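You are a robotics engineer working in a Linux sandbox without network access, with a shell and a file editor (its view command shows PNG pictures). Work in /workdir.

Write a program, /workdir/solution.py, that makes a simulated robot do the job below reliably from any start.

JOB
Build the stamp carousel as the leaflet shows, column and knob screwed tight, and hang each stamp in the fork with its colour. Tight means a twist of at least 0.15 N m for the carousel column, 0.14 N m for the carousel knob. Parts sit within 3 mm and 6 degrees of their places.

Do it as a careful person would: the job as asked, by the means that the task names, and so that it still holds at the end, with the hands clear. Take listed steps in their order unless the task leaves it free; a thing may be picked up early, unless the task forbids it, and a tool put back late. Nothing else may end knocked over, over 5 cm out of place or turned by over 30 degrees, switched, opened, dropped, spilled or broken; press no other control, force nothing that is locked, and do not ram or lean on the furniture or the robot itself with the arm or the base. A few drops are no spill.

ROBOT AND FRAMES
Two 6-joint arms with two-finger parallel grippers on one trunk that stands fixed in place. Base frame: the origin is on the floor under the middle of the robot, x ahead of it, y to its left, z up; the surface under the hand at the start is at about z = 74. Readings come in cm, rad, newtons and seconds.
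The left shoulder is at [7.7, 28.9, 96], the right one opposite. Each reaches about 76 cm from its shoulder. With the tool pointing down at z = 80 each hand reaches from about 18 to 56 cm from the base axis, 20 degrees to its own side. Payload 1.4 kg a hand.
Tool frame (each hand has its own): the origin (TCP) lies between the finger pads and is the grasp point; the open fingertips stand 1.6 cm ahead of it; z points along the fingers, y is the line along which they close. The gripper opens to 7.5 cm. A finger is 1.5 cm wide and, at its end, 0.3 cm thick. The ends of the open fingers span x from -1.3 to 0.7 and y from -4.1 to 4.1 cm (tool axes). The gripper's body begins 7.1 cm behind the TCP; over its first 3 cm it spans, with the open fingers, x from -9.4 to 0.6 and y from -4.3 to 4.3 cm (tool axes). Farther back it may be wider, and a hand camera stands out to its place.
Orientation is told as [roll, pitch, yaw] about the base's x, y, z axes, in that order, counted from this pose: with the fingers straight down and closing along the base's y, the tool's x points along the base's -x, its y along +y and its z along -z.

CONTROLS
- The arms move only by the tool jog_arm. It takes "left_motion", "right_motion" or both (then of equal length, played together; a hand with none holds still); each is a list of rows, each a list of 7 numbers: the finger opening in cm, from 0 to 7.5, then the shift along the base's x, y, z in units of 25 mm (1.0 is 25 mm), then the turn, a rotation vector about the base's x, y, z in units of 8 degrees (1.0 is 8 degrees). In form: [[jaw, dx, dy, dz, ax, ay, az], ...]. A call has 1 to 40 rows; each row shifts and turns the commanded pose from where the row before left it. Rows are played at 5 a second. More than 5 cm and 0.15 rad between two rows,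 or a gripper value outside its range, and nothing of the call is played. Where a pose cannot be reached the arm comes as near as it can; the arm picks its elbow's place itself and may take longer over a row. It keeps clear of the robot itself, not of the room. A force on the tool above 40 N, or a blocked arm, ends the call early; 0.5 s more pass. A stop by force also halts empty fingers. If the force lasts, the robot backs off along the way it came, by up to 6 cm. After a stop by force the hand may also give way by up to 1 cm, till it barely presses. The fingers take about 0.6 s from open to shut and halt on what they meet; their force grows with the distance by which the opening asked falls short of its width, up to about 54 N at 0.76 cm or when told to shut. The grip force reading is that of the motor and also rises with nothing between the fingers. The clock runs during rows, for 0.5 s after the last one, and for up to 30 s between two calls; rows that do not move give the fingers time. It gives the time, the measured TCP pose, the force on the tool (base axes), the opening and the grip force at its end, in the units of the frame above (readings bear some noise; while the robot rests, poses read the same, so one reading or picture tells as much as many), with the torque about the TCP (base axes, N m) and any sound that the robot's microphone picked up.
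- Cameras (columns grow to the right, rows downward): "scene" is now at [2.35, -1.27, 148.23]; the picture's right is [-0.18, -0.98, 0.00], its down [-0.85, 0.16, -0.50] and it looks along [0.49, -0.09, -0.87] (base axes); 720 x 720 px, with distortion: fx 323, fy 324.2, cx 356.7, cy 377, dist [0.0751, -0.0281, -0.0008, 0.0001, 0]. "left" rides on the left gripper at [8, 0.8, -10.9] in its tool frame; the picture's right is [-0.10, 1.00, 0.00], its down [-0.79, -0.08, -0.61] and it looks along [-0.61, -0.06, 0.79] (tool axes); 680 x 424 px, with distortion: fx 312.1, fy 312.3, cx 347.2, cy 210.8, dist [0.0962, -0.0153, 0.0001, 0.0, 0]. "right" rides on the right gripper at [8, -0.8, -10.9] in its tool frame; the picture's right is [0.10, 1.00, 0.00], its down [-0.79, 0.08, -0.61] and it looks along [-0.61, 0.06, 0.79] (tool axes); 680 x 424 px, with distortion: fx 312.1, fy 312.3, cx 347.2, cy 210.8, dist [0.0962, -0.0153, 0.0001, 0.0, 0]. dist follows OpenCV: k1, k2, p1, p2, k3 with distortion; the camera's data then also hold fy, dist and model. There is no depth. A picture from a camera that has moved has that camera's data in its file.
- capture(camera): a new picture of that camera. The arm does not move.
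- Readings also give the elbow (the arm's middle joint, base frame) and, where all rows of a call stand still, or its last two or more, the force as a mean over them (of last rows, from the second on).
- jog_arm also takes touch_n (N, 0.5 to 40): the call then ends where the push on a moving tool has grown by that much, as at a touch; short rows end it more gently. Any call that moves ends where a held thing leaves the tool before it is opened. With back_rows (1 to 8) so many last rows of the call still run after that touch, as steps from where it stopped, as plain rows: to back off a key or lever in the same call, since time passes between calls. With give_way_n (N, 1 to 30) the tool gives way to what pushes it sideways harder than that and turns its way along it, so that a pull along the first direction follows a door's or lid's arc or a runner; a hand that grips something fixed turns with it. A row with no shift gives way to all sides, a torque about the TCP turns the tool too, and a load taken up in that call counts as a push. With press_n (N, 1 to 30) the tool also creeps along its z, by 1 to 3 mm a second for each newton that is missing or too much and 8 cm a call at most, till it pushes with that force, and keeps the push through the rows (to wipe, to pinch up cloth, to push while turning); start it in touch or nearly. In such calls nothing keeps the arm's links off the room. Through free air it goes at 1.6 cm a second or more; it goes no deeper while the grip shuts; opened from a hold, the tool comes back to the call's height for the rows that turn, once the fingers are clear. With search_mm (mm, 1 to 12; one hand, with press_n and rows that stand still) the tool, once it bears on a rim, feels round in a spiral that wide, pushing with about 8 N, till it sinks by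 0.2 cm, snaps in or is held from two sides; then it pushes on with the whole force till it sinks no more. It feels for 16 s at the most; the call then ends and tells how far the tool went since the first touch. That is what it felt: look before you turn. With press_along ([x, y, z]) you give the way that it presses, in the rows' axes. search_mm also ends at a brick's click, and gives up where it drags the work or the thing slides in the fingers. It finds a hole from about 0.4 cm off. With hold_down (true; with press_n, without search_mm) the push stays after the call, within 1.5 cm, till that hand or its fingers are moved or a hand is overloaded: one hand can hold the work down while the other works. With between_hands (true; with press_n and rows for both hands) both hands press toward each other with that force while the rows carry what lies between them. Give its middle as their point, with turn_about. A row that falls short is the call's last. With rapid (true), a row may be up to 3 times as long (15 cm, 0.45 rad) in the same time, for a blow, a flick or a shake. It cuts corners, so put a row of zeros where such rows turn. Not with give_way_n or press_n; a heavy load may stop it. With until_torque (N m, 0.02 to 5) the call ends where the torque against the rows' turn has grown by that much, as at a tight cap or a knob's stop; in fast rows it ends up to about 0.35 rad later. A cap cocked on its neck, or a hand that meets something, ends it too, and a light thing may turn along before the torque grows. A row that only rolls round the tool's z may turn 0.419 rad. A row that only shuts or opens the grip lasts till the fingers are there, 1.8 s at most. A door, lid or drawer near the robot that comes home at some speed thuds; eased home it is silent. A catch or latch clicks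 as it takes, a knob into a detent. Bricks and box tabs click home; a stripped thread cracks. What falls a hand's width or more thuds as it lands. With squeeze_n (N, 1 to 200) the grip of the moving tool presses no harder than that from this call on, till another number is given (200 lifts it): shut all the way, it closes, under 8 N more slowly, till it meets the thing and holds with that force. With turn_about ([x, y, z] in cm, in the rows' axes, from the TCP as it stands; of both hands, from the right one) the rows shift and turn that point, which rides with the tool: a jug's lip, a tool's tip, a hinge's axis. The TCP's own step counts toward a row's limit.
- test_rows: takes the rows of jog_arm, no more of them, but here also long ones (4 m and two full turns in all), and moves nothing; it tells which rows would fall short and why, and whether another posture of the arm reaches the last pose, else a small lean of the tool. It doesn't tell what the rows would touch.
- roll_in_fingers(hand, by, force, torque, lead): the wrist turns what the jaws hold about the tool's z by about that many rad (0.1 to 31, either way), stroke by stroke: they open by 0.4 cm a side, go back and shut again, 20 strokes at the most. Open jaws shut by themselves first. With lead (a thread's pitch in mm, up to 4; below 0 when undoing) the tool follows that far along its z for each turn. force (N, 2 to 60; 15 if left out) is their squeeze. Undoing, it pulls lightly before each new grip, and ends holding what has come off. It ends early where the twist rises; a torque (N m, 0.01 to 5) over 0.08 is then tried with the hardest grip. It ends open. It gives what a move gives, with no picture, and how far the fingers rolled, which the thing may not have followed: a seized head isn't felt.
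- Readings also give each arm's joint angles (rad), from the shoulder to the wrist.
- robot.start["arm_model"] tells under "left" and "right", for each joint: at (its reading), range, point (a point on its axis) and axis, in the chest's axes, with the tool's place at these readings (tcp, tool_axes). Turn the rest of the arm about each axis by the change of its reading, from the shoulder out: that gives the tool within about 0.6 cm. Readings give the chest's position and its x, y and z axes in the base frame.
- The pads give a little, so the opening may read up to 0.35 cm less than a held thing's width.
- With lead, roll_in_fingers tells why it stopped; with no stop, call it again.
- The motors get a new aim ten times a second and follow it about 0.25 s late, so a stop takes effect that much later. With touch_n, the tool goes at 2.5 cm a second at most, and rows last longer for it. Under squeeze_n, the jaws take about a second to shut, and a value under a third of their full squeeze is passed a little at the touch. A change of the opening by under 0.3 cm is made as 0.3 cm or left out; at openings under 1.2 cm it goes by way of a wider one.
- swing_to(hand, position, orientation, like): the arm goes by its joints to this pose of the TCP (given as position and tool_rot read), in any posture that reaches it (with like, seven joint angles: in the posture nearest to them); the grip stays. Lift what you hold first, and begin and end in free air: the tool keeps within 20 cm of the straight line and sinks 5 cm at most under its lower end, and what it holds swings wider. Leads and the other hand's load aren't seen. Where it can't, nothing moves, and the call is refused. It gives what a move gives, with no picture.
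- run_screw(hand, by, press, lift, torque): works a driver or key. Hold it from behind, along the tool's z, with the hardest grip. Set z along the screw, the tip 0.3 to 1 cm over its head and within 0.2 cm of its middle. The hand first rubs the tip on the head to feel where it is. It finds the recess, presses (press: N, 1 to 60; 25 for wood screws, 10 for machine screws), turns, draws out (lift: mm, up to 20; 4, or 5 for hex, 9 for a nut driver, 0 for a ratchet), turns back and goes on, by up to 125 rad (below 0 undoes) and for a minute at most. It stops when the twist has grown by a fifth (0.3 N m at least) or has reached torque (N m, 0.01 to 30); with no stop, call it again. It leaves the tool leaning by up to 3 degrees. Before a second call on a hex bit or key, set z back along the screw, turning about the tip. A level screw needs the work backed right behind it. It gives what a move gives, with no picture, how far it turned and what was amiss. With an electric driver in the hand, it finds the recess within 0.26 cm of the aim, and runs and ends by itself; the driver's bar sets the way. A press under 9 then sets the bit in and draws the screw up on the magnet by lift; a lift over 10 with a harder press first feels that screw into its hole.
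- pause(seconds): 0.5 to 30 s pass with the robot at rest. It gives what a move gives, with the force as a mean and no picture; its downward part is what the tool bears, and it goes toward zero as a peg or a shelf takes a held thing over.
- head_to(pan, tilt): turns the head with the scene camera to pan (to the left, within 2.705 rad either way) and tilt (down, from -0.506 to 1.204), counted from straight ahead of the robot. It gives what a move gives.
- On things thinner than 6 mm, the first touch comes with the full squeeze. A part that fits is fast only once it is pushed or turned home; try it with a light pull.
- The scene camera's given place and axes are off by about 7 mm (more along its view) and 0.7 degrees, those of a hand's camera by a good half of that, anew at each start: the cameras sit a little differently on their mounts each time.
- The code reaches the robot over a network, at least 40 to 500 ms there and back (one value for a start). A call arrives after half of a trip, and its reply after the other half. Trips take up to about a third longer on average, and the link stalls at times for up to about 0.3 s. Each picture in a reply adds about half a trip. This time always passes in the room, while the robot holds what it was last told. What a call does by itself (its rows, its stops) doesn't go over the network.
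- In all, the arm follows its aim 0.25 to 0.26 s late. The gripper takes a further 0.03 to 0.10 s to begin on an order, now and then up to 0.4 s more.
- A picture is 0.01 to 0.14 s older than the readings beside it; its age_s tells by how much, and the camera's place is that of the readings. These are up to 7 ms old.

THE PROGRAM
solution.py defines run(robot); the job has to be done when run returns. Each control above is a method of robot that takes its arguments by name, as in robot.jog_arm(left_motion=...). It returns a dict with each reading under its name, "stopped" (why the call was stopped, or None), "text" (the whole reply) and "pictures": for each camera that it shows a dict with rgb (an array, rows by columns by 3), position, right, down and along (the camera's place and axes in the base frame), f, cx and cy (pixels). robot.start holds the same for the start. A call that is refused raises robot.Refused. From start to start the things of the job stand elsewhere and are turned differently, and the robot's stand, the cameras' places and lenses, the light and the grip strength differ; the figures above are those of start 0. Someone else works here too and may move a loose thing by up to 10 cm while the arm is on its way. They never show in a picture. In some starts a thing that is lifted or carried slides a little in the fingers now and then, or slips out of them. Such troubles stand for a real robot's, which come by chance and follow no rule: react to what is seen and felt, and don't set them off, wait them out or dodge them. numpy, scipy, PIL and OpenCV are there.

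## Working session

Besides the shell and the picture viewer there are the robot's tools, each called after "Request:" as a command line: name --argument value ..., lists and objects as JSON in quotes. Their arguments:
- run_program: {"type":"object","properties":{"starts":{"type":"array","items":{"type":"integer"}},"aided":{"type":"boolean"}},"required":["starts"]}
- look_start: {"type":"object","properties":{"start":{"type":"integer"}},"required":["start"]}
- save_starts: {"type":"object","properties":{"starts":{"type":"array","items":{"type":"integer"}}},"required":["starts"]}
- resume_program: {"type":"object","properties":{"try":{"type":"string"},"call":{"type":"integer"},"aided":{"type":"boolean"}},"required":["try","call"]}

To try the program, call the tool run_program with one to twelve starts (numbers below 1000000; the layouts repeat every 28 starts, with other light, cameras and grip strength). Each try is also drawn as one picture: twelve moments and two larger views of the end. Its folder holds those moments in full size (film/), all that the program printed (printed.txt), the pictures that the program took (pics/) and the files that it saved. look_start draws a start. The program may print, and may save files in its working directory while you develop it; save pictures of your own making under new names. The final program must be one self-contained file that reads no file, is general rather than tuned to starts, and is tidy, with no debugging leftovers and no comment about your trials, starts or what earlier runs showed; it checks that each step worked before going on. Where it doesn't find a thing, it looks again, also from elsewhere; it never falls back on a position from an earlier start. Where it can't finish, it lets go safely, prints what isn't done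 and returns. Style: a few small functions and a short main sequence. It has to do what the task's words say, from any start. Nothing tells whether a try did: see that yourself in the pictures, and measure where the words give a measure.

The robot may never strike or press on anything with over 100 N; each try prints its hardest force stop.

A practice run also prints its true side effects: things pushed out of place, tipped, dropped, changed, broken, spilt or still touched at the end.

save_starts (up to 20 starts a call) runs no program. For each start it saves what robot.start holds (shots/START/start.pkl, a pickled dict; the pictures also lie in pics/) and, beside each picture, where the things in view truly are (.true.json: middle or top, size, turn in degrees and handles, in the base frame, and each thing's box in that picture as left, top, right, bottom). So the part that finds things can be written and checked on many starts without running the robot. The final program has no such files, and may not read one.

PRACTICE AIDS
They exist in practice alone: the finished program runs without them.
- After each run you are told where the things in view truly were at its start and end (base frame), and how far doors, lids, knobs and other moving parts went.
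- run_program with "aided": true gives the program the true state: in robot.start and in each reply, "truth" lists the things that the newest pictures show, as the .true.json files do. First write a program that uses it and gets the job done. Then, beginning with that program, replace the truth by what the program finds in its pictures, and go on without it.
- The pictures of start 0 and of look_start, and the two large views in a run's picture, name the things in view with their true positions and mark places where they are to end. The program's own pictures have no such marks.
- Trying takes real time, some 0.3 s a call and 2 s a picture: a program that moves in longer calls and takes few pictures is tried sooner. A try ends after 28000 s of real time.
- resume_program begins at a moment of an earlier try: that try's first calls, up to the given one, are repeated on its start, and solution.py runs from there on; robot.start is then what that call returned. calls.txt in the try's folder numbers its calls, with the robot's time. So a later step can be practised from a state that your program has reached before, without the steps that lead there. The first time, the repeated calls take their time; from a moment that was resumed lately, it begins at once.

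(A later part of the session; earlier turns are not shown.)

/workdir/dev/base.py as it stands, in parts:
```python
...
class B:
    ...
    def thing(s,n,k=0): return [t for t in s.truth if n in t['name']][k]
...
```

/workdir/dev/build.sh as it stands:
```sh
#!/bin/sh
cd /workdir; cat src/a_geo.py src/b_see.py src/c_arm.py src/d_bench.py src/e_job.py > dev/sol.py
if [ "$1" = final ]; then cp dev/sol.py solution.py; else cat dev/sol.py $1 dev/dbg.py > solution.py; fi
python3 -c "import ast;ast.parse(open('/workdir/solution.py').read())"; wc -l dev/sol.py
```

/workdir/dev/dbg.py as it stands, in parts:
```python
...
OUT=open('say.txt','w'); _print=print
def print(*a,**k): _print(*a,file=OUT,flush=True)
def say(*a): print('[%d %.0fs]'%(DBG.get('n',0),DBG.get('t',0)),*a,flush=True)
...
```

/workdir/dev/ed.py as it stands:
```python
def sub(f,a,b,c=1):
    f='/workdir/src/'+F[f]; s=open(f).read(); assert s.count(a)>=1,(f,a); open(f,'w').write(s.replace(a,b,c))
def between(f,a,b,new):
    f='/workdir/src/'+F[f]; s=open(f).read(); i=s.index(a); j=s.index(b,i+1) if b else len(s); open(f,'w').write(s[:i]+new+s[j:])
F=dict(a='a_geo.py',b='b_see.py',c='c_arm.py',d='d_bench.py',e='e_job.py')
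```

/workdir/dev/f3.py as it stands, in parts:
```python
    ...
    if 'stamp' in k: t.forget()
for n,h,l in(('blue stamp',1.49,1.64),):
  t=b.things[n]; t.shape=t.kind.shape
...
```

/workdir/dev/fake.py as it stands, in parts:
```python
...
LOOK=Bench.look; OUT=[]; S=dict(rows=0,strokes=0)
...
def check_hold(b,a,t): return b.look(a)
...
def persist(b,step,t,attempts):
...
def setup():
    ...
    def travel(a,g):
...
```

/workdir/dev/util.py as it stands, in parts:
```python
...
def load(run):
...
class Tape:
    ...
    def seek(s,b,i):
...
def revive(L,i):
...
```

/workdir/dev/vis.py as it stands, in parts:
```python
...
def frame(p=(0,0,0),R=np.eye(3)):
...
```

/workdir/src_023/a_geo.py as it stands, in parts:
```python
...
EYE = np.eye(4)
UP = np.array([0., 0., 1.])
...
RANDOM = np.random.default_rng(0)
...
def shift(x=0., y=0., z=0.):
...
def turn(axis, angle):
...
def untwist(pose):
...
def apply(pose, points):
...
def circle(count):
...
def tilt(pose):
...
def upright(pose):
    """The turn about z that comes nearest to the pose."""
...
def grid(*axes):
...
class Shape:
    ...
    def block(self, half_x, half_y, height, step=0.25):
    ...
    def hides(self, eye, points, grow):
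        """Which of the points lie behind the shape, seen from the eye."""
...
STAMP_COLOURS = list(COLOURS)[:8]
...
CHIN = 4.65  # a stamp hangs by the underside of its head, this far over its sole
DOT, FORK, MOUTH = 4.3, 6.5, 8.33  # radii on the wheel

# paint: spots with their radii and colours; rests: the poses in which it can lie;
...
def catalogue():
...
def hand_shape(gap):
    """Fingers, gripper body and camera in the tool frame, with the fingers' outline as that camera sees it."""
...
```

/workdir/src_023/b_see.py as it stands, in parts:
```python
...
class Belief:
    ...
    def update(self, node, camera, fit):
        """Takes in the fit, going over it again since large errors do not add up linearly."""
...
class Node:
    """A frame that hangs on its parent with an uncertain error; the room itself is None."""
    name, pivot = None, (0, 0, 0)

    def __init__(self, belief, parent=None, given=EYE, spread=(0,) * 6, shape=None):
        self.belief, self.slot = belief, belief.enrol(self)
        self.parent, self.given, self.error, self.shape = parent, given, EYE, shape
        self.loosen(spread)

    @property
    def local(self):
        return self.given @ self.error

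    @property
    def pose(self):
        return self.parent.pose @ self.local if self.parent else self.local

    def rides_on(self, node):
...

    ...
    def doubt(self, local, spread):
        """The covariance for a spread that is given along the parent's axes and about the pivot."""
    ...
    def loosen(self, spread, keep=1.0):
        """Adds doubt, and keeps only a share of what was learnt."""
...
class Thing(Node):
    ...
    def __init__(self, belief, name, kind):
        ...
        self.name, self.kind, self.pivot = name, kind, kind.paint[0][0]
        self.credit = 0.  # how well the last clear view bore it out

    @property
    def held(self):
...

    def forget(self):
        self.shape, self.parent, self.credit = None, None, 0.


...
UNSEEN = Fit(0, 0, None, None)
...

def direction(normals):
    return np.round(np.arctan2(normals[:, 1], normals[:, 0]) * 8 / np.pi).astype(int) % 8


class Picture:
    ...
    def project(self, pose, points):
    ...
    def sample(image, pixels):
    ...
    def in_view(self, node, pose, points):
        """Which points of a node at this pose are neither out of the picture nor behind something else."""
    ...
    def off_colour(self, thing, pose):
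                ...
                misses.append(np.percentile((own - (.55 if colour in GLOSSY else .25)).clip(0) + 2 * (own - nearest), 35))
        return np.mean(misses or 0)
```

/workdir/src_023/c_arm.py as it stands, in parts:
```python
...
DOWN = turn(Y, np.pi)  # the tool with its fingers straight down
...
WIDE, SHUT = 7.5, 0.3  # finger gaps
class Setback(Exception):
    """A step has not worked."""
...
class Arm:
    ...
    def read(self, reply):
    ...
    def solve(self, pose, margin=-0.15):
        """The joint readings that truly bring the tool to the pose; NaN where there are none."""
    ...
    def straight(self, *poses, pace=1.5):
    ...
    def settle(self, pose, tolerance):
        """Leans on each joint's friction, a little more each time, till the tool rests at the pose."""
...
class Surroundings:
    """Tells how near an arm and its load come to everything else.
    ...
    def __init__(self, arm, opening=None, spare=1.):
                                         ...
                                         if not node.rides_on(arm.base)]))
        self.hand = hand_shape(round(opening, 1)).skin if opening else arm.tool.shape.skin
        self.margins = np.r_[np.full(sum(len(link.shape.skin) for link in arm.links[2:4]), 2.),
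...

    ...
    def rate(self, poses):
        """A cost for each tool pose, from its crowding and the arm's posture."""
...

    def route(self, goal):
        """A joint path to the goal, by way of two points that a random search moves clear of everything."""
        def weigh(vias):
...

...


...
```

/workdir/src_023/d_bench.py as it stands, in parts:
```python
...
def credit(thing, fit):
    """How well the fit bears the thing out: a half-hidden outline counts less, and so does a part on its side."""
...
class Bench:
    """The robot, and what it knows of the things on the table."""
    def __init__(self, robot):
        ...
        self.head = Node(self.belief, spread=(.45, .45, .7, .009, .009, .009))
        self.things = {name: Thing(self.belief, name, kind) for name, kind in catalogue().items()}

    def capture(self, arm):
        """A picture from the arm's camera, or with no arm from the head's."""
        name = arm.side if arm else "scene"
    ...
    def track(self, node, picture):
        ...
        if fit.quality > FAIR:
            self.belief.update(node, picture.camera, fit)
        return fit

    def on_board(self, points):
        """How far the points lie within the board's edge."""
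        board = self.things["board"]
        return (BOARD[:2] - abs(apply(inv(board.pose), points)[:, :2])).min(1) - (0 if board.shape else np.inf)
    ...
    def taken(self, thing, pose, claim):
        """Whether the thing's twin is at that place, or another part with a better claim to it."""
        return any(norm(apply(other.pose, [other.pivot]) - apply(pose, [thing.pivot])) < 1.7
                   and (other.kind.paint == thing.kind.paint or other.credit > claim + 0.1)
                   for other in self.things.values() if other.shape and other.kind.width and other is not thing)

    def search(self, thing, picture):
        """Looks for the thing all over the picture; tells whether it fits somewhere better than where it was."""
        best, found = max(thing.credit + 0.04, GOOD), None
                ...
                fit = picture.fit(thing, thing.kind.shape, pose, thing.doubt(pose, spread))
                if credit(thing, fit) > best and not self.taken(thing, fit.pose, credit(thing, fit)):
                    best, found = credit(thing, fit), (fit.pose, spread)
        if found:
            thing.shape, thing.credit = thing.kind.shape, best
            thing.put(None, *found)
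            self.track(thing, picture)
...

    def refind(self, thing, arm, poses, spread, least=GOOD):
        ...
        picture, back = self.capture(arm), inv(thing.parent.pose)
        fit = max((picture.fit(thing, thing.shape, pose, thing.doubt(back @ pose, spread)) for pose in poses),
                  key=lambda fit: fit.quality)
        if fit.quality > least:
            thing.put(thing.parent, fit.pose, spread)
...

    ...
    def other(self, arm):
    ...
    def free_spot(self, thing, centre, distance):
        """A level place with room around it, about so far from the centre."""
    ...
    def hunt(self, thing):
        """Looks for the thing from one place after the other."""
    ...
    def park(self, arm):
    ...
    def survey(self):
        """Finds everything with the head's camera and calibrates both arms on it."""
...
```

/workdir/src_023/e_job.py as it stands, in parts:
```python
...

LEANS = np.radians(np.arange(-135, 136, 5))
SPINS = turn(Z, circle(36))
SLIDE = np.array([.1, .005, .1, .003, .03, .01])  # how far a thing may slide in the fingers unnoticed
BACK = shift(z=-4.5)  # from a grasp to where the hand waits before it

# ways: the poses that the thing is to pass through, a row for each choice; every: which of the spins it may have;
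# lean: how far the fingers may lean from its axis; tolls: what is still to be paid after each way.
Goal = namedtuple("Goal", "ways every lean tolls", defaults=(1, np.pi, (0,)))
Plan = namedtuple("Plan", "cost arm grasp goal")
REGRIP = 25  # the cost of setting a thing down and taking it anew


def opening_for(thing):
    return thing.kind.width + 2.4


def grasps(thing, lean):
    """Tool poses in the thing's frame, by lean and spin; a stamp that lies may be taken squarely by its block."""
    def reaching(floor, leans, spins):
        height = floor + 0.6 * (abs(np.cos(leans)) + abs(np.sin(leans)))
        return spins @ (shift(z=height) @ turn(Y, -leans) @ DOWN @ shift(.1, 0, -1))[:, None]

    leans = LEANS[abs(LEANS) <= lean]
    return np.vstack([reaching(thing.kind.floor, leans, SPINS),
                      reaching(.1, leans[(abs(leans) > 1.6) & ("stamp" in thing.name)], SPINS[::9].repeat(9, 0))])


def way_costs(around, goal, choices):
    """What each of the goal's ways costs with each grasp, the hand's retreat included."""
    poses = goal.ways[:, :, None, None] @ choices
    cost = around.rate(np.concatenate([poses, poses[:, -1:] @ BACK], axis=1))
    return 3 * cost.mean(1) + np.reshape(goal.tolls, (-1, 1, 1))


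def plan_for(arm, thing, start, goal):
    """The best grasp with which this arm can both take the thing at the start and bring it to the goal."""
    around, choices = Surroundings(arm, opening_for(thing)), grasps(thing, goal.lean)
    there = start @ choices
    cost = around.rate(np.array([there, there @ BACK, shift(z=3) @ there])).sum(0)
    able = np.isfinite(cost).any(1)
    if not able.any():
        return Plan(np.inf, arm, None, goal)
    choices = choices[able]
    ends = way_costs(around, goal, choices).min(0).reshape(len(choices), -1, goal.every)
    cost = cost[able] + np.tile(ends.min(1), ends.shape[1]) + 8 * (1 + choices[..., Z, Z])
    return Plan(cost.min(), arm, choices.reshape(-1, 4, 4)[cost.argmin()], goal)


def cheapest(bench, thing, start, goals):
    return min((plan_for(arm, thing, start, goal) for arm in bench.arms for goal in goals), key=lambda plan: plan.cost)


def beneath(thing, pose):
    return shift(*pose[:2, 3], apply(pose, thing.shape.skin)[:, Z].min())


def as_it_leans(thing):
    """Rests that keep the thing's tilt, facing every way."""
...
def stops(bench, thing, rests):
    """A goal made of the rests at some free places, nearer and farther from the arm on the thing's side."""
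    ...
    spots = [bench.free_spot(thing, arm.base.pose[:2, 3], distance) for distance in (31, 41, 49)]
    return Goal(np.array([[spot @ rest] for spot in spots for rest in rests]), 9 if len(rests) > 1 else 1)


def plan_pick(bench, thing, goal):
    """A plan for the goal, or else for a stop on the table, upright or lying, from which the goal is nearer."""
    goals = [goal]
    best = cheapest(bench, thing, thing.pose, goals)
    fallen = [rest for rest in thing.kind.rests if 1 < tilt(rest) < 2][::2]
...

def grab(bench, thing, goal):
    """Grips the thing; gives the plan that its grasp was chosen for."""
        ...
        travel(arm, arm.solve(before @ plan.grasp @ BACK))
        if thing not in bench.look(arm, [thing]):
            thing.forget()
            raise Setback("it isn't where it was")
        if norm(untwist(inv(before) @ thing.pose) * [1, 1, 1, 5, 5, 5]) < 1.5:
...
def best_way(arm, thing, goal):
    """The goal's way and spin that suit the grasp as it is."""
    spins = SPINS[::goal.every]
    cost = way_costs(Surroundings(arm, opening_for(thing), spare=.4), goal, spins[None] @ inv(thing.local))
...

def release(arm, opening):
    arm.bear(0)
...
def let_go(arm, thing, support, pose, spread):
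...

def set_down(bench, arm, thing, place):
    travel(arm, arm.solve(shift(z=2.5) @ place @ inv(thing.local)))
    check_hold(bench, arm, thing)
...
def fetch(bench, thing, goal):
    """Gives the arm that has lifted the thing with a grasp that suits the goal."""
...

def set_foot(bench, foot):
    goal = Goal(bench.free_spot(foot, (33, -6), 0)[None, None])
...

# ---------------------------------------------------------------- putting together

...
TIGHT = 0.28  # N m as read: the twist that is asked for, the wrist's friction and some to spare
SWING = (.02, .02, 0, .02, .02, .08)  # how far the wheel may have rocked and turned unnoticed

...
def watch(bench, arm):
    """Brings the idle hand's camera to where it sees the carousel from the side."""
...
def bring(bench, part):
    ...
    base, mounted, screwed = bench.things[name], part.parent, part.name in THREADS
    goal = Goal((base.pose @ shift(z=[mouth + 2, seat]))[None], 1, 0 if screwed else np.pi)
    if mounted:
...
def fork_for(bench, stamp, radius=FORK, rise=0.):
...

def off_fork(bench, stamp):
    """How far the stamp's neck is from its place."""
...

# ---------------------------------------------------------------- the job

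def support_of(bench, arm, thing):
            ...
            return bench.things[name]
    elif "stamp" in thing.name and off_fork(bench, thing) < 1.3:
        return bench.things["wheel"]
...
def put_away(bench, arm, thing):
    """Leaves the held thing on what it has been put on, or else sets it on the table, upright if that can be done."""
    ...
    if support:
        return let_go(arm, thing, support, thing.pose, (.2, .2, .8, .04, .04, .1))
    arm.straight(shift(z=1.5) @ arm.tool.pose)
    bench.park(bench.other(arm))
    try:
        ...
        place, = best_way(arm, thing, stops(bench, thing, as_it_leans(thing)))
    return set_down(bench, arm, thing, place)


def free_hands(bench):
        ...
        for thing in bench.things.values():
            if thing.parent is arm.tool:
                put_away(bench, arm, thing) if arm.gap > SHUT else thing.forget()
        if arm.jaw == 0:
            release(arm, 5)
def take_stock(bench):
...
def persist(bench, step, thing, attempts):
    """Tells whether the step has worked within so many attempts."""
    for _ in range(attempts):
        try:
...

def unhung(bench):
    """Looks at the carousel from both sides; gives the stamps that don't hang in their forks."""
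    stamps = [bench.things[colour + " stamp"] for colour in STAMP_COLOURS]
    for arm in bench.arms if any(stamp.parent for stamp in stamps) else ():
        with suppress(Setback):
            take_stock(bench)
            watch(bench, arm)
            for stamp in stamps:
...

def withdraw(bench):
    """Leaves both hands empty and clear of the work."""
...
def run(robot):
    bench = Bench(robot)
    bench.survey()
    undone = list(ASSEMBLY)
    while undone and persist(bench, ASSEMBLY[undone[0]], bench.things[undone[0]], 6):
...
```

```bash
cd /workdir/dev; sed -n 76,90p ../src/a_geo.py; python - <<'E'
from ed import *
sub('a','''DOT, FORK, MOUTH = 4.3, 6.5, 8.33  # radii on the wheel
''','''DOT, FORK, MOUTH = 4.3, 6.55, 8.33  # radii on the wheel
SIDES = turn(Z, -circle(4)) @ shift(1.4, 0, 1.05)  # the sides of a stamp's block, each facing along its x
LABEL = grid([0], np.linspace(-.8, .8, 5), (-.25, 0, .25))  # spots on a side that its label would cover
''')
sub('b','''        self.credit = 0.  # how well the last clear view bore it out
''','''        self.credit = 0.  # how well the last clear view bore it out
        self.signs = np.zeros(4)  # how much speaks for a label on each of its sides
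''')
sub('b','''    def forget(self):
        self.shape, self.parent, self.credit = None, None, 0.
''','''    @property
    def label_odds(self):
        return np.exp(2 * self.signs) / np.exp(2 * self.signs).sum()

    def forget(self):
        self.shape, self.parent, self.credit = None, None, 0.
''')
sub('b','''def direction(normals):''','''def plainness(eyes):
    """From 0 to 1, how plainly a side of a stamp shows to cameras at these places in its frame."""
    return (78 * eyes[..., X] / (eyes ** 2).sum(-1) - .4).clip(0, 1)


def direction(normals):''')
sub('b','''        return np.mean(misses or 0)
''','''        return np.mean(misses or 0)

    def label_sign(self, stamp, side):
        """Above zero if this side of the stamp shows its pale label, below zero if it shows wood."""
        spots = LABEL[self.in_view(stamp, side, LABEL)]
        if len(spots) < 5:
            return 0.
        red, _, blue = (self.sample(self.rgb, self.project(side, spots)[None])[0].clip(0) / self.white + .03).T
        pallor = np.clip(20 * (.33 - np.median(np.log(red / blue))), -4, 4)
        return pallor * plainness((inv(side) @ self.camera.pose)[:3, 3]) * len(spots) / len(LABEL)
''')
# ---- bench
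sub('d','''            self.belief.update(node, picture.camera, fit)
        return fit
''','''            self.belief.update(node, picture.camera, fit)
            if node in self.stamps:
                signs = np.array([picture.label_sign(node, side) for side in node.pose @ SIDES])
                node.signs = np.where(abs(signs) > .9 * abs(node.signs), signs, node.signs)
        return fit
''')
sub('d','''for name, kind in catalogue().items()}
''','''for name, kind in catalogue().items()}
        self.stamps = [self.things[STAMP_COLOURS[i] + " stamp"] for i in (0, 4, 1, 5, 2, 6, 3, 7)]  # in pairs that balance
        self.ghosts = []  # things with the places where a close look has not found them
''')
sub('d','''        """Whether the thing's twin is at that place, or another part with a better claim to it."""
        return any(norm(apply(other.pose, [other.pivot]) - apply(pose, [thing.pivot])) < 1.7
''','''        """Whether the thing's twin is at that place, or another part with a better claim to it."""
        return any(norm(apply(other.pose, [other.pivot]) - apply(pose, [thing.pivot])) < 1.7
''')
sub('d','''    def search(self, thing, picture):
''','''    def disproved(self, thing, pose):
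        return sum(ghost is thing and norm(apply(place - pose, [thing.pivot])) < 1.5 for ghost, place in self.ghosts) > 1

    def search(self, thing, picture):
''')
sub('d','''                if credit(thing, fit) > best and not self.taken(thing, fit.pose, credit(thing, fit)):
                    best, found = credit(thing, fit), (fit.pose, spread)
        if found:
            thing.shape, thing.credit = thing.kind.shape, best
''','''                claim = credit(thing, fit)
                if claim > best and not self.taken(thing, fit.pose, claim) and not self.disproved(thing, fit.pose):
                    best, found = claim, (fit.pose, spread)
        if found:
            thing.shape, thing.credit, thing.signs = thing.kind.shape, best, np.zeros(4)
''')
sub('d','''        fit = max((picture.fit(thing, thing.shape, pose, thing.doubt(back @ pose, spread)) for pose in poses),
                  key=lambda fit: fit.quality)
''','''        fits = (picture.fit(thing, thing.shape, pose, thing.doubt(back @ pose, spread)) for pose in poses)
        fit = max((fit for fit in fits if fit.shown > .3), key=lambda fit: fit.quality, default=UNSEEN)
''')
# ---- arm
sub('c','''        self.hand = hand_shape(round(opening, 1)).skin''','''        self.parts = [node for node in nodes if isinstance(node, Thing) and node.kind.width]
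        self.hand = hand_shape(round(opening, 1)).skin''')
sub('c','''    def route(self, goal):
''','''    def hidden(self, thing, point, poses):
        """Whether other parts hide a point of the thing from the hand's camera, for each tool pose."""
        eyes = (poses @ self.arm.camera.local)[..., :3, 3]
        hidden = np.zeros(eyes.shape[:-1], bool)
        for part in self.parts:
            if part is not thing:
                ends = apply(inv(part.pose), np.vstack([point, eyes.reshape(-1, 3)]))
                hidden |= part.shape.hides(ends[0], ends[1:], .3).reshape(hidden.shape)
        return hidden

    def route(self, goal):
''')
# ---- job
between('e','LEANS =','def opening_for','''LEANS = np.radians(np.arange(-135, 136, 5))
SPINS = turn(Z, circle(36))
SUMS = np.add.outer(range(36), range(36)) % 36  # which spin any two spins make together
SQUARE = np.where(np.arange(36) % 9, np.inf, 0)  # a toll that leaves only the quarter turns
SLIDE = np.array([.1, .005, .1, .003, .03, .01])  # how far a thing may slide in the fingers unnoticed
BACK = shift(z=-4.5)  # from a grasp to where the hand waits before it

# ways: the poses that the thing is to pass through, a row for each choice; tolls: what is still to be paid after
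# each way with each spin of the thing; lean: how far the fingers may lean from its axis.
Goal = namedtuple("Goal", "ways tolls lean", defaults=(np.zeros(36), np.pi))
# costs: for the thing as it is and for each other spin of it.
Plan = namedtuple("Plan", "costs arm grasp goal")
REGRIP = 25  # the cost of setting a thing down and taking it anew


''')
between('e','def grasps(','def beneath','''def grasps(thing, lean):
    """Tool poses in the thing's frame by lean and spin, with their costs; a stamp that lies may be taken by its block."""
    def reaching(floor, angles):
        height = floor + 0.6 * (abs(np.cos(angles)) + abs(np.sin(angles)))
        return SPINS @ (shift(z=height) @ turn(Y, -angles) @ DOWN @ shift(.1, 0, -1))[:, None]

    leans = LEANS[abs(LEANS) <= lean]
    poses = np.vstack([reaching(thing.kind.floor, leans), reaching(.1, leans[(abs(leans) > 1.6) & ("stamp" in thing.name)])])
    costs = 8 * (1 + poses[..., Z, Z])
    costs[len(leans):] += SQUARE
    return poses, costs


def way_costs(around, goal, choices):
    """What each of the goal's ways costs with each grasp, the hand's retreat included."""
    poses = goal.ways[:, :, None, None] @ choices
    return 3 * around.rate(np.concatenate([poses, poses[:, -1:] @ BACK], axis=1)).mean(1)


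def plan_for(arm, thing, start, goal):
    """The best grasp with which this arm can both take the thing at the start and bring it to the goal."""
    around = Surroundings(arm, opening_for(thing))
    choices, costs = grasps(thing, goal.lean)
    there = start @ choices
    taking = around.rate(np.array([there, there @ BACK, shift(z=3) @ there])).sum(0)
    taking += 20 * around.hidden(thing, apply(start, [thing.pivot]), there @ BACK)
    able = np.isfinite(taking).any(1)
    if able.any():
        costs[able] += (way_costs(around, goal, choices[able])[..., SUMS] + np.reshape(goal.tolls, (-1, 1, 1, 36))).min((0, 3))
    costs = taking[:, SUMS] + costs[:, None]
    return Plan(costs.min((0, 2)), arm, choices.reshape(-1, 4, 4)[costs[:, 0].argmin()], goal)


def plans(bench, thing, start, goals):
    return [plan_for(arm, thing, start, goal) for arm in bench.arms for goal in goals]


''')
sub('e',"for rest in rests]), 9 if len(rests) > 1 else 1)","for rest in rests]), SQUARE if len(rests) > 1 else np.zeros(36))")
between('e','    goals = [goal]\n','def grab(','''    goals, options = [goal], plans(bench, thing, thing.pose, [goal])
    fallen = [rest for rest in thing.kind.rests if 1 < tilt(rest) < 2][::2]
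    for rests in ([EYE], as_it_leans(thing) if tilt(thing.pose) < .6 else fallen):
        if len(rests) and not thing.parent and min(plan.costs[0] for plan in options) > 15 + REGRIP * len(goals):
            stop = stops(bench, thing, rests)
            onward = [np.min([plan.costs for plan in plans(bench, thing, way[0], goals)], axis=0) for way in stop.ways]
            goals.append(stop._replace(tolls=stop.tolls + REGRIP + onward))
            options += plans(bench, thing, thing.pose, goals[-1:])
    best = min(options, key=lambda plan: plan.costs[0])
    if best.costs[0] == np.inf:
        raise HemmedIn("no hand can get at it")
    return best


''')
sub('e','''def opening_for''','''class HemmedIn(Setback):
    """No grasp is within reach and clear of the other things."""


def opening_for''')
sub('e','''        if thing not in bench.look(arm, [thing]):
            thing.forget()
''','''        hidden = Surroundings(arm).hidden(thing, apply(before, [thing.pivot]), arm.tool.pose)
        if thing not in bench.look(arm, [thing]) and not hidden:
            bench.ghosts.append((thing, before))
            thing.forget()
''')
between('e','    spins = SPINS[::goal.every]','def release','''    around = Surroundings(arm, opening_for(thing), spare=.4)
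    cost = way_costs(around, goal, SPINS[None] @ inv(thing.local))[:, 0] + goal.tolls
    if cost.min() == np.inf:
        raise Setback("it sits badly in the fingers")
    way, spin = divmod(cost.argmin(), len(SPINS))
    return goal.ways[way] @ SPINS[spin]


''')
between('e','def set_foot','# ---------------------------------------------------------------- putting together','''def move(bench, thing, goal):
    arm = fetch(bench, thing, goal)
    set_down(bench, arm, thing, *best_way(arm, thing, goal))


def set_foot(bench, foot):
    """Brings the foot to where both hands can work on it from above."""
    move(bench, foot, Goal(bench.free_spot(foot, (33, -6), 0)[None, None]))


def make_room(bench, thing):
    """Moves the nearest loose stamp that can be taken away from the thing."""
    def distance(other):
        return norm(apply(other.pose, [other.pivot]) - apply(thing.pose, [thing.pivot]))

    for stamp in sorted(bench.stamps, key=distance):
        if stamp.shape and not stamp.parent and stamp is not thing and distance(stamp) < 14:
            with suppress(HemmedIn):
                return move(bench, stamp, Goal(bench.free_spot(stamp, thing.pose[:2, 3], 25)[None, None]))
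    return None


''')
sub('e',"[None], 1, 0 if screwed else np.pi)","[None], lean=0 if screwed else np.pi)")
between('e','def off_fork','# ---------------------------------------------------------------- the job','''def hangs_well(bench, stamp):
    """Whether the stamp is in its place in the fork, with its label outward."""
    middle = shift(z=3.2)
    miss = untwist(inv(fork_for(bench, stamp) @ SPINS[9 * stamp.signs.argmax()] @ middle) @ stamp.pose @ middle)
    return bool(stamp.shape) and norm(miss[:3]) < .27 and abs(miss[3 + Z]) < np.radians(5.3)


def label_views(arm, stamp, poses):
    """A cost for each tool pose, which is the lower the more of the stamp's likely sides its camera sees."""
    around = Surroundings(arm, WIDE)
    return around.rate(poses) - 60 * sum(odds * plainness((inv(side) @ poses @ arm.camera.local)[:, :3, 3])
                                         * ~around.hidden(stamp, side[:3, 3], poses)
                                         for odds, side in zip(stamp.label_odds, stamp.pose @ SIDES))


def find_label(bench, stamp):
    """Looks at the stamp from other sides till it is clear which one bears the label."""
    poses = (shift(*apply(stamp.pose, [UP])[0]) @ SPINS[::2] @ turn(Y, LEANS[12:-12:3, None]) @ DOWN
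             @ shift(z=[[[-9]], [[-20]], [[-33]]])).reshape(-1, 4, 4)
    tried = np.zeros((2, len(poses)))
    for _ in range(3):
        if stamp.label_odds.max() > .95:
            break
        costs = tried + [label_views(arm, stamp, poses) for arm in bench.arms]
        side, view = divmod(costs.argmin(), len(poses))
        if costs.min() > 0:
            break
        tried[side, view], arm = np.inf, bench.arms[side]
        bench.park(bench.other(arm))
        arm.jaw = WIDE
        travel(arm, arm.solve(poses[view]))
        bench.look(arm)


def hang(bench, stamp):
    """Slides the stamp's neck into its fork, first out of it if it hangs amiss, and lowers its head on to the prongs."""
    def goal():
        return Goal(fork_for(bench, stamp, np.array([MOUTH + 2.3, FORK]), np.array([RISE, .8]))[None],
                    SQUARE + 100 * (stamp.label_odds.max() - stamp.label_odds).repeat(9))

    def held_at(radius, rise):
        return fork_for(bench, stamp, radius, rise) @ spin @ inv(stamp.local)

    def look():
        wheel.loosen(SWING)
        if wheel not in check_hold(bench, arm, stamp) and wheel not in bench.look(None):
            raise Setback("the wheel isn't as it was")

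    wheel = bench.things["wheel"]
    find_label(bench, stamp)
    if hangs_well(bench, stamp):
        return
    if stamp.parent:
        arm = grab(bench, stamp, goal()).arm
        spin = upright(inv(fork_for(bench, stamp)) @ stamp.pose)
        arm.straight(shift(z=RISE) @ arm.tool.pose, held_at(MOUTH + 2.3, RISE), pace=.4)
        look()
    else:
        arm = fetch(bench, stamp, goal())
    spin = inv(goal().ways[0, 0]) @ best_way(arm, stamp, goal())[0]
    travel(arm, arm.solve(held_at(MOUTH + 2.3, RISE)))
    look()
    arm.straight(held_at(MOUTH + .8, RISE))
    arm.settle(held_at(MOUTH + .8, RISE), .25)
    arm.straight(held_at(FORK - .05, RISE), pace=.5)
    look()
    arm.settle(held_at(FORK - .05, .6), .15)
    arm.straight(held_at(FORK - .05, -.1), pace=.3)
    let_go(arm, stamp, wheel, held_at(FORK, 0) @ stamp.local, (.2, .2, .05, .02, .02, .1))
    wheel.loosen(SWING)
    seen = bench.look(arm)
    bench.park(arm)
    if stamp not in seen | bench.look(None) or not hangs_well(bench, stamp):
        raise Setback("it isn't in its place")


''')
sub('e','''SWING = (''','''RISE = 1.1  # how far over the wheel a stamp's head is kept on its way along the fork
SWING = (''')
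sub('e','''off_fork(bench, thing) < 1.3:''','''norm((thing.pose - fork_for(bench, thing)) @ [0, 0, CHIN, 1] * [1, 1, .5, 0]) < 1.3:''')
sub('e','''        return let_go(arm, thing, support, thing.pose, (.2, .2, .8, .04, .04, .1))
    arm.straight(shift(z=1.5) @ arm.tool.pose)
''','''        pivot = shift(*thing.pivot)
        local = inv(support.pose) @ thing.pose @ pivot
        let_go(arm, thing, support, support.pose @ shift(*local[:3, 3]) @ upright(local) @ inv(pivot), (.2, .2, .8, .04, .04, .1))
        return
    arm.straight(shift(z=1.5) @ arm.tool.pose)
''')
sub('e','''    return set_down(bench, arm, thing, place)
''','''    set_down(bench, arm, thing, place)
''')
sub('e','''            if thing.parent is arm.tool:
                put_away(bench, arm, thing) if arm.gap > SHUT else thing.forget()
''','''            if thing.parent is arm.tool and arm.gap > SHUT:
                put_away(bench, arm, thing)
            elif thing.parent is arm.tool:
                thing.forget()
''')
between('e','    for _ in range(attempts):','def unhung','''    hemmed_in = False
    for _ in range(attempts):
        try:
            take_stock(bench)
            if not thing.shape:
                bench.hunt(thing)
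            elif hemmed_in:
                make_room(bench, thing)
            step(bench, thing)
            return True
        except (Setback, bench.robot.Refused) as setback:
            print(f"Setback with the {thing.name}: {setback}")
            hemmed_in = isinstance(setback, HemmedIn)
    return False


''')
between('e','    stamps = [bench.things[colour','def withdraw','''    for arm in bench.arms if any(stamp.parent for stamp in bench.stamps) else ():
        with suppress(Setback):
            take_stock(bench)
            watch(bench, arm)
            for stamp in bench.stamps:
                stamp.loosen((.1, .1, .02, .01, .01, .05))
            bench.look(arm)
    for stamp in bench.stamps:
        if stamp.parent and not stamp.held and stamp.credit < 0.2:
            stamp.forget()
    return [stamp for stamp in bench.stamps if not hangs_well(bench, stamp)]


''')
sub('e','''    bench.survey()
''','''    with suppress(Setback):
        bench.survey()
''')
E
./build.sh; cat fake.py; grep -n "def hides" -A3 ../src/a_geo.py | head -3
```

```text
def upright(pose):
    """The turn about z that comes nearest to the pose."""
    return turn(Z, np.arctan2(pose[Y, X], pose[X, X]))


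def grid(*axes):
    return np.stack(np.meshgrid(*axes, indexing="ij"), -1).reshape(-1, len(axes)).astype(float)


# ---------------------------------------------------------------- shapes

class Shape:
    """Edges to look for in pictures, and convex solids that hide things and must not be hit."""

    def __init__(self):
1607 dev/sol.py
# fake.py run... : the whole job offline with an ideal robot and no pictures, from the state after the survey
from util import *
import sol,builtins
def state(run):
    L=load(run); I=[i for i,e in enumerate(L) if 'snap' in e]
    if I: b=revive(L,I[0])
    else:
        tp=Tape(L); b=Bench(tp); I=[i for i,e in enumerate(L) if e['name']=='capture']
        for j in (0,2,7): LOOK(b,tp.seek(b,I[j]),[t for t in b.things.values() if j==0 or t.kind.width or not t.shape])
    return b
LOOK=Bench.look; OUT=[]; S=dict(rows=0,strokes=0)
def steer(a,path):
    S['rows']+=len(path)+3; q=np.clip(path[-1],*JOINT_RANGE)
    if abs(q-path[-1]).max()>.05 and (a.tool.pose[2,3]<93): OUT.append('CLIP%d'%abs(q-path[-1]).argmax())
    a.take_pose(chain(a.base.given,q)[-1]@FLANGE)
    if a.load<0: S['strokes']+=1
    a.torque=1 if a.load<0 and S['strokes']%5==0 else 0
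def grip(a,o,squeeze=200): a.jaw=a.gap=o; a.tool.shape=hand_shape(round(o,1))
def take(a,t,squeeze=200):
    grip(a,t.kind.width); a.jaw=0; t.put(a.tool,t.pose,(.1,)*6)
    P=a.tool.pose; OUT.append('%s%d'%(a.side[0].upper(),np.degrees(np.pi-tilt(P))))
def check_hold(b,a,t): return b.look(a)
def wrapf(n):
    old=getattr(sol,n)
    def f(b,*a):
        OUT.append('stop' if n=='set_down' else '|'+a[0].name[:4]); return old(b,*a)
    setattr(sol,n,f); return f
def persist(b,step,t,attempts):
    if not t.shape: OUT.append('|%s UNSEEN'%t.name[:4]); return False
    for k in range(2):
        try: sol.take_stock(b); step(b,t); return True
        except Setback as e: OUT.append('!'+str(e)[:14]+str(t.pose[:3,3].round().astype(int).tolist()))
    return False
def setup():
    Arm.steer=steer; Arm.grip=grip; sol.take=take; sol.check_hold=check_hold; sol.holds_fast=lambda a,p:True
    Bench.look=lambda b,a,w=():{t for t in b.things.values() if t.shape}
    old=sol.travel
    def travel(a,g):
        if a.jaw: grip(a,a.jaw)
        old(a,g)
    sol.travel=travel
    return {n:wrapf(n) for n in 'set_foot screw_on slip_on hang set_down'.split()}
if __name__=='__main__':
    W=setup()
    for run in sys.argv[1:]:
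        t0=time.time(); b=state(run); OUT.clear(); S['rows']=0
        for n,step in ASSEMBLY.items():
            if not persist(b,W[step.__name__],b.things[n],1): break
        else:
            todo=[b.things[c+' stamp'] for c in STAMP_COLOURS]
            for _ in range(2): todo=[t for t in todo if not persist(b,W['hang'],t,1) and t.shape]
        print(run[4:],b.things['foot'].pose[:2,3].round(),'%ds'%(time.time()-t0),' '.join(OUT),flush=True)
155:    def hides(self, eye, points, grow):
156-        """Which of the points lie behind the shape, seen from the eye."""
157-        def near(middle, radius):
```

```bash
cd /workdir/dev; python - <<'E'
s=open('fake.py').read()
s=s.replace("todo=[b.things[c+' stamp'] for c in STAMP_COLOURS]","todo=list(b.stamps)\n            for t in todo: t.signs=4*np.eye(4)[RANDOM.integers(4)]")
s=s.replace("OUT.append('stop' if n=='set_down'","OUT.append('stop' if n=='set_down'")
open('fake.py','w').write(s)
E
(timeout 560 python fake.py 023_start19 2>&1 | tail -5 | cut -c1-700 &  timeout 560 python fake.py 023_start2 2>&1 | tail -5 | cut -c1-700; wait)
```

```text
start2 [33. -6.] 132s |foot R30 stop |colu R0 R0 |firs R18 |whee L25 |seco R35 stop R34 |knob R0 R0 |red  R25 |teal L24 |oran R11 |blue R41 stop R5 |yell L29 |purp R14 |gree L20 |pink R39
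start19 [33. -6.] 237s |foot L30 stop |colu R25 stop R0 R0 |firs R20 |whee L25 |seco R25 |knob R40 stop R0 R0 |red  L19 |teal L24 stop L33 stop L25 |oran R13 |blue R24 |yell L34 |purp R19 |gree L27 stop L43 stop L25 |pink R20
```

```bash
cd /workdir/dev; cat > t1.py <<'E'
from fake import *
import fake
L=load('023_start13'); I=[i for i,e in enumerate(L) if 'snap' in e]
b=revive(L,I[0]); tp=b.robot
for i in (7,10): LOOK(b,tp.seek(b,i))
print([(t.name[:3],t.signs.round(1).tolist()) for t in b.stamps])
W=setup(); b=revive(L,I[6])
def look(b,a,w=()):
    if a: OUT.append('view %s %s'%(a.side[0],[plainness((inv(s)@a.camera.pose)[:3,3]).round(1) for s in t.pose@SIDES]))
    return {t for t in b.things.values() if t.shape}
Bench.look=look
for t in b.stamps:
    n=(t.pose@SIDES)[:,0,0]; t.signs=-4.*(n<np.median(n)); OUT.clear(); t0=time.time(); sol.take_stock(b); find_label(b,t); print(t.name,t.pose[:2,3].round(),t.signs,'%.0fs'%(time.time()-t0),str(OUT).replace('np.float64',''))
Bench.look=lambda b,a,w=():{t for t in b.things.values() if t.shape}
OUT.clear(); t=b.stamps[0]; t.signs=np.r_[4.,0,0,0]; persist(b,W['hang'],t,1); t.signs=np.r_[0,0,4.,0]; persist(b,W['hang'],t,1); persist(b,W['hang'],t,1)
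sol.take_stock(b); p=[t.pose[:2,3].round() for t in b.stamps]; make_room(b,b.things['blue stamp']); print(OUT,[(a,t.pose[:2,3].round()) for a,t in zip(p,b.stamps) if norm(a-t.pose[:2,3])>2])
E
timeout 500 python t1.py 2>&1 | tail -14 | cut -c1-400
```

```text
[('red', [0.0, 0.0, 0.0, 0.0]), ('tea', [0.0, 0.0, -3.3, 0.0]), ('ora', [0.0, 0.0, 0.0, -1.7]), ('blu', [0.0, 0.0, -0.6, -2.7]), ('yel', [0.0, 0.0, 0.0, 2.9]), ('pur', [0.0, 0.0, 0.0, -1.4]), ('gre', [0.0, 0.0, -1.8, 0.0]), ('pin', [0.0, 0.0, 0.0, 0.0])]
red stamp [29. 17.] [-0. -0. -4. -4.] 1s ['view r [(0.9), (1.0), (0.0), (0.0)]', 'view r [(0.7), (1.0), (0.0), (0.0)]', 'view r [(0.0), (1.0), (0.5), (0.0)]']
teal stamp [53. 33.] [-0. -0. -4. -4.] 2s ['view r [(0.0), (1.0), (1.0), (0.0)]', 'view l [(0.0), (1.0), (1.0), (0.0)]', 'view l [(0.0), (1.0), (1.0), (0.0)]']
orange stamp [ 42. -31.] [-0. -0. -4. -4.] 2s ['view l [(1.0), (0.0), (0.0), (0.5)]', 'view l [(1.0), (0.0), (0.0), (0.0)]', 'view r [(1.0), (0.0), (0.0), (1.0)]']
blue stamp [ 57. -35.] [-0. -0. -4. -4.] 2s ['view r [(1.0), (0.0), (0.0), (1.0)]', 'view r [(0.8), (0.0), (0.0), (1.0)]', 'view r [(0.0), (0.7), (1.0), (0.0)]']
yellow stamp [52. 25.] [-0. -0. -4. -4.] 1s ['view l [(1.0), (0.0), (0.0), (1.0)]', 'view l [(1.0), (0.0), (0.0), (1.0)]', 'view l [(1.0), (0.0), (0.0), (0.5)]']
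purple stamp [ 42. -37.] [-0. -0. -4. -4.] 4s ['view l [(1.0), (0.0), (0.0), (1.0)]', 'view r [(1.0), (0.0), (0.0), (1.0)]', 'view r [(1.0), (0.0), (0.0), (0.4)]']
green stamp [43. 25.] [-0. -4. -4. -0.] 1s ['view l [(0.0), (0.0), (0.9), (1.0)]', 'view l [(0.0), (0.0), (1.0), (1.0)]', 'view l [(0.0), (0.0), (0.3), (1.0)]']
pink stamp [ 64. -40.] [-0. -0. -4. -4.] 3s ['view l [(0.8), (0.0), (0.0), (0.8)]', 'view r [(0.7), (0.0), (0.0), (1.0)]', 'view r [(0.4), (0.0), (0.0), (1.0)]']
['|red ', 'L14', '|red ', 'R9', '|red ', 'R35', 'stop'] [(array([ 64., -40.]), array([ 53., -10.]))]
```

```bash
cd /workdir/dev; python - <<'E'
from ed import *
sub('d','''            thing.shape, thing.credit, thing.signs = thing.kind.shape, best, np.zeros(4)
''','''            same_sides = norm(((found[0] @ SIDES)[:, None] - thing.pose @ SIDES)[..., 3], axis=2) < .9 * bool(thing.shape)
            thing.shape, thing.credit, thing.signs = thing.kind.shape, best, same_sides @ thing.signs
''')
E
./build.sh; timeout 200 python t1.py 2>&1 | head -1 | cut -c1-200
cat > fin.py <<'E'
# fin.py run... : the last known truth of each stamp against its place (radius, label angle) and the program's last word
from util import *
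for run in sys.argv[1:]:
    L=load(run); T={}
    for e in L: T.update({key(t['name']):t for t in e['reply'].get('truth',[]) if e['name']=='capture'})
    w=T['wheel']; o=[]
    for k,c in enumerate(STAMP_COLOURS):
        t=T[c+' stamp']; p=turn(Z,-np.radians(w['yaw']+45*k))@[*np.subtract(t['centre'],w['centre']),1]; s=(t['yaw']-90-w['yaw']-45*k+180)%360-180
        o.append('%.1f/%d%s'%(p[0],s,'!'*int(norm(p[:3]-[6.6,0,-2.2])>.3 or abs(s)>6)))
    print(run[4:],*o,[l.strip()[:60] for l in open(f'../runs/{run}/say.txt') if l.startswith('Not in')])
E
```

```text
1608 dev/sol.py
[('red', [0.0, 0.0, 0.0, 0.0]), ('tea', [0.0, 0.0, -3.3, 0.0]), ('ora', [0.0, 0.0, 0.0, -1.7]), ('blu', [0.0, 0.0, -0.6, -2.7]), ('yel', [0.0, 0.0, 0.0, 2.9]), ('pur', [0.0, 0.0, 0.0, -1.4]), ('gre', 
```

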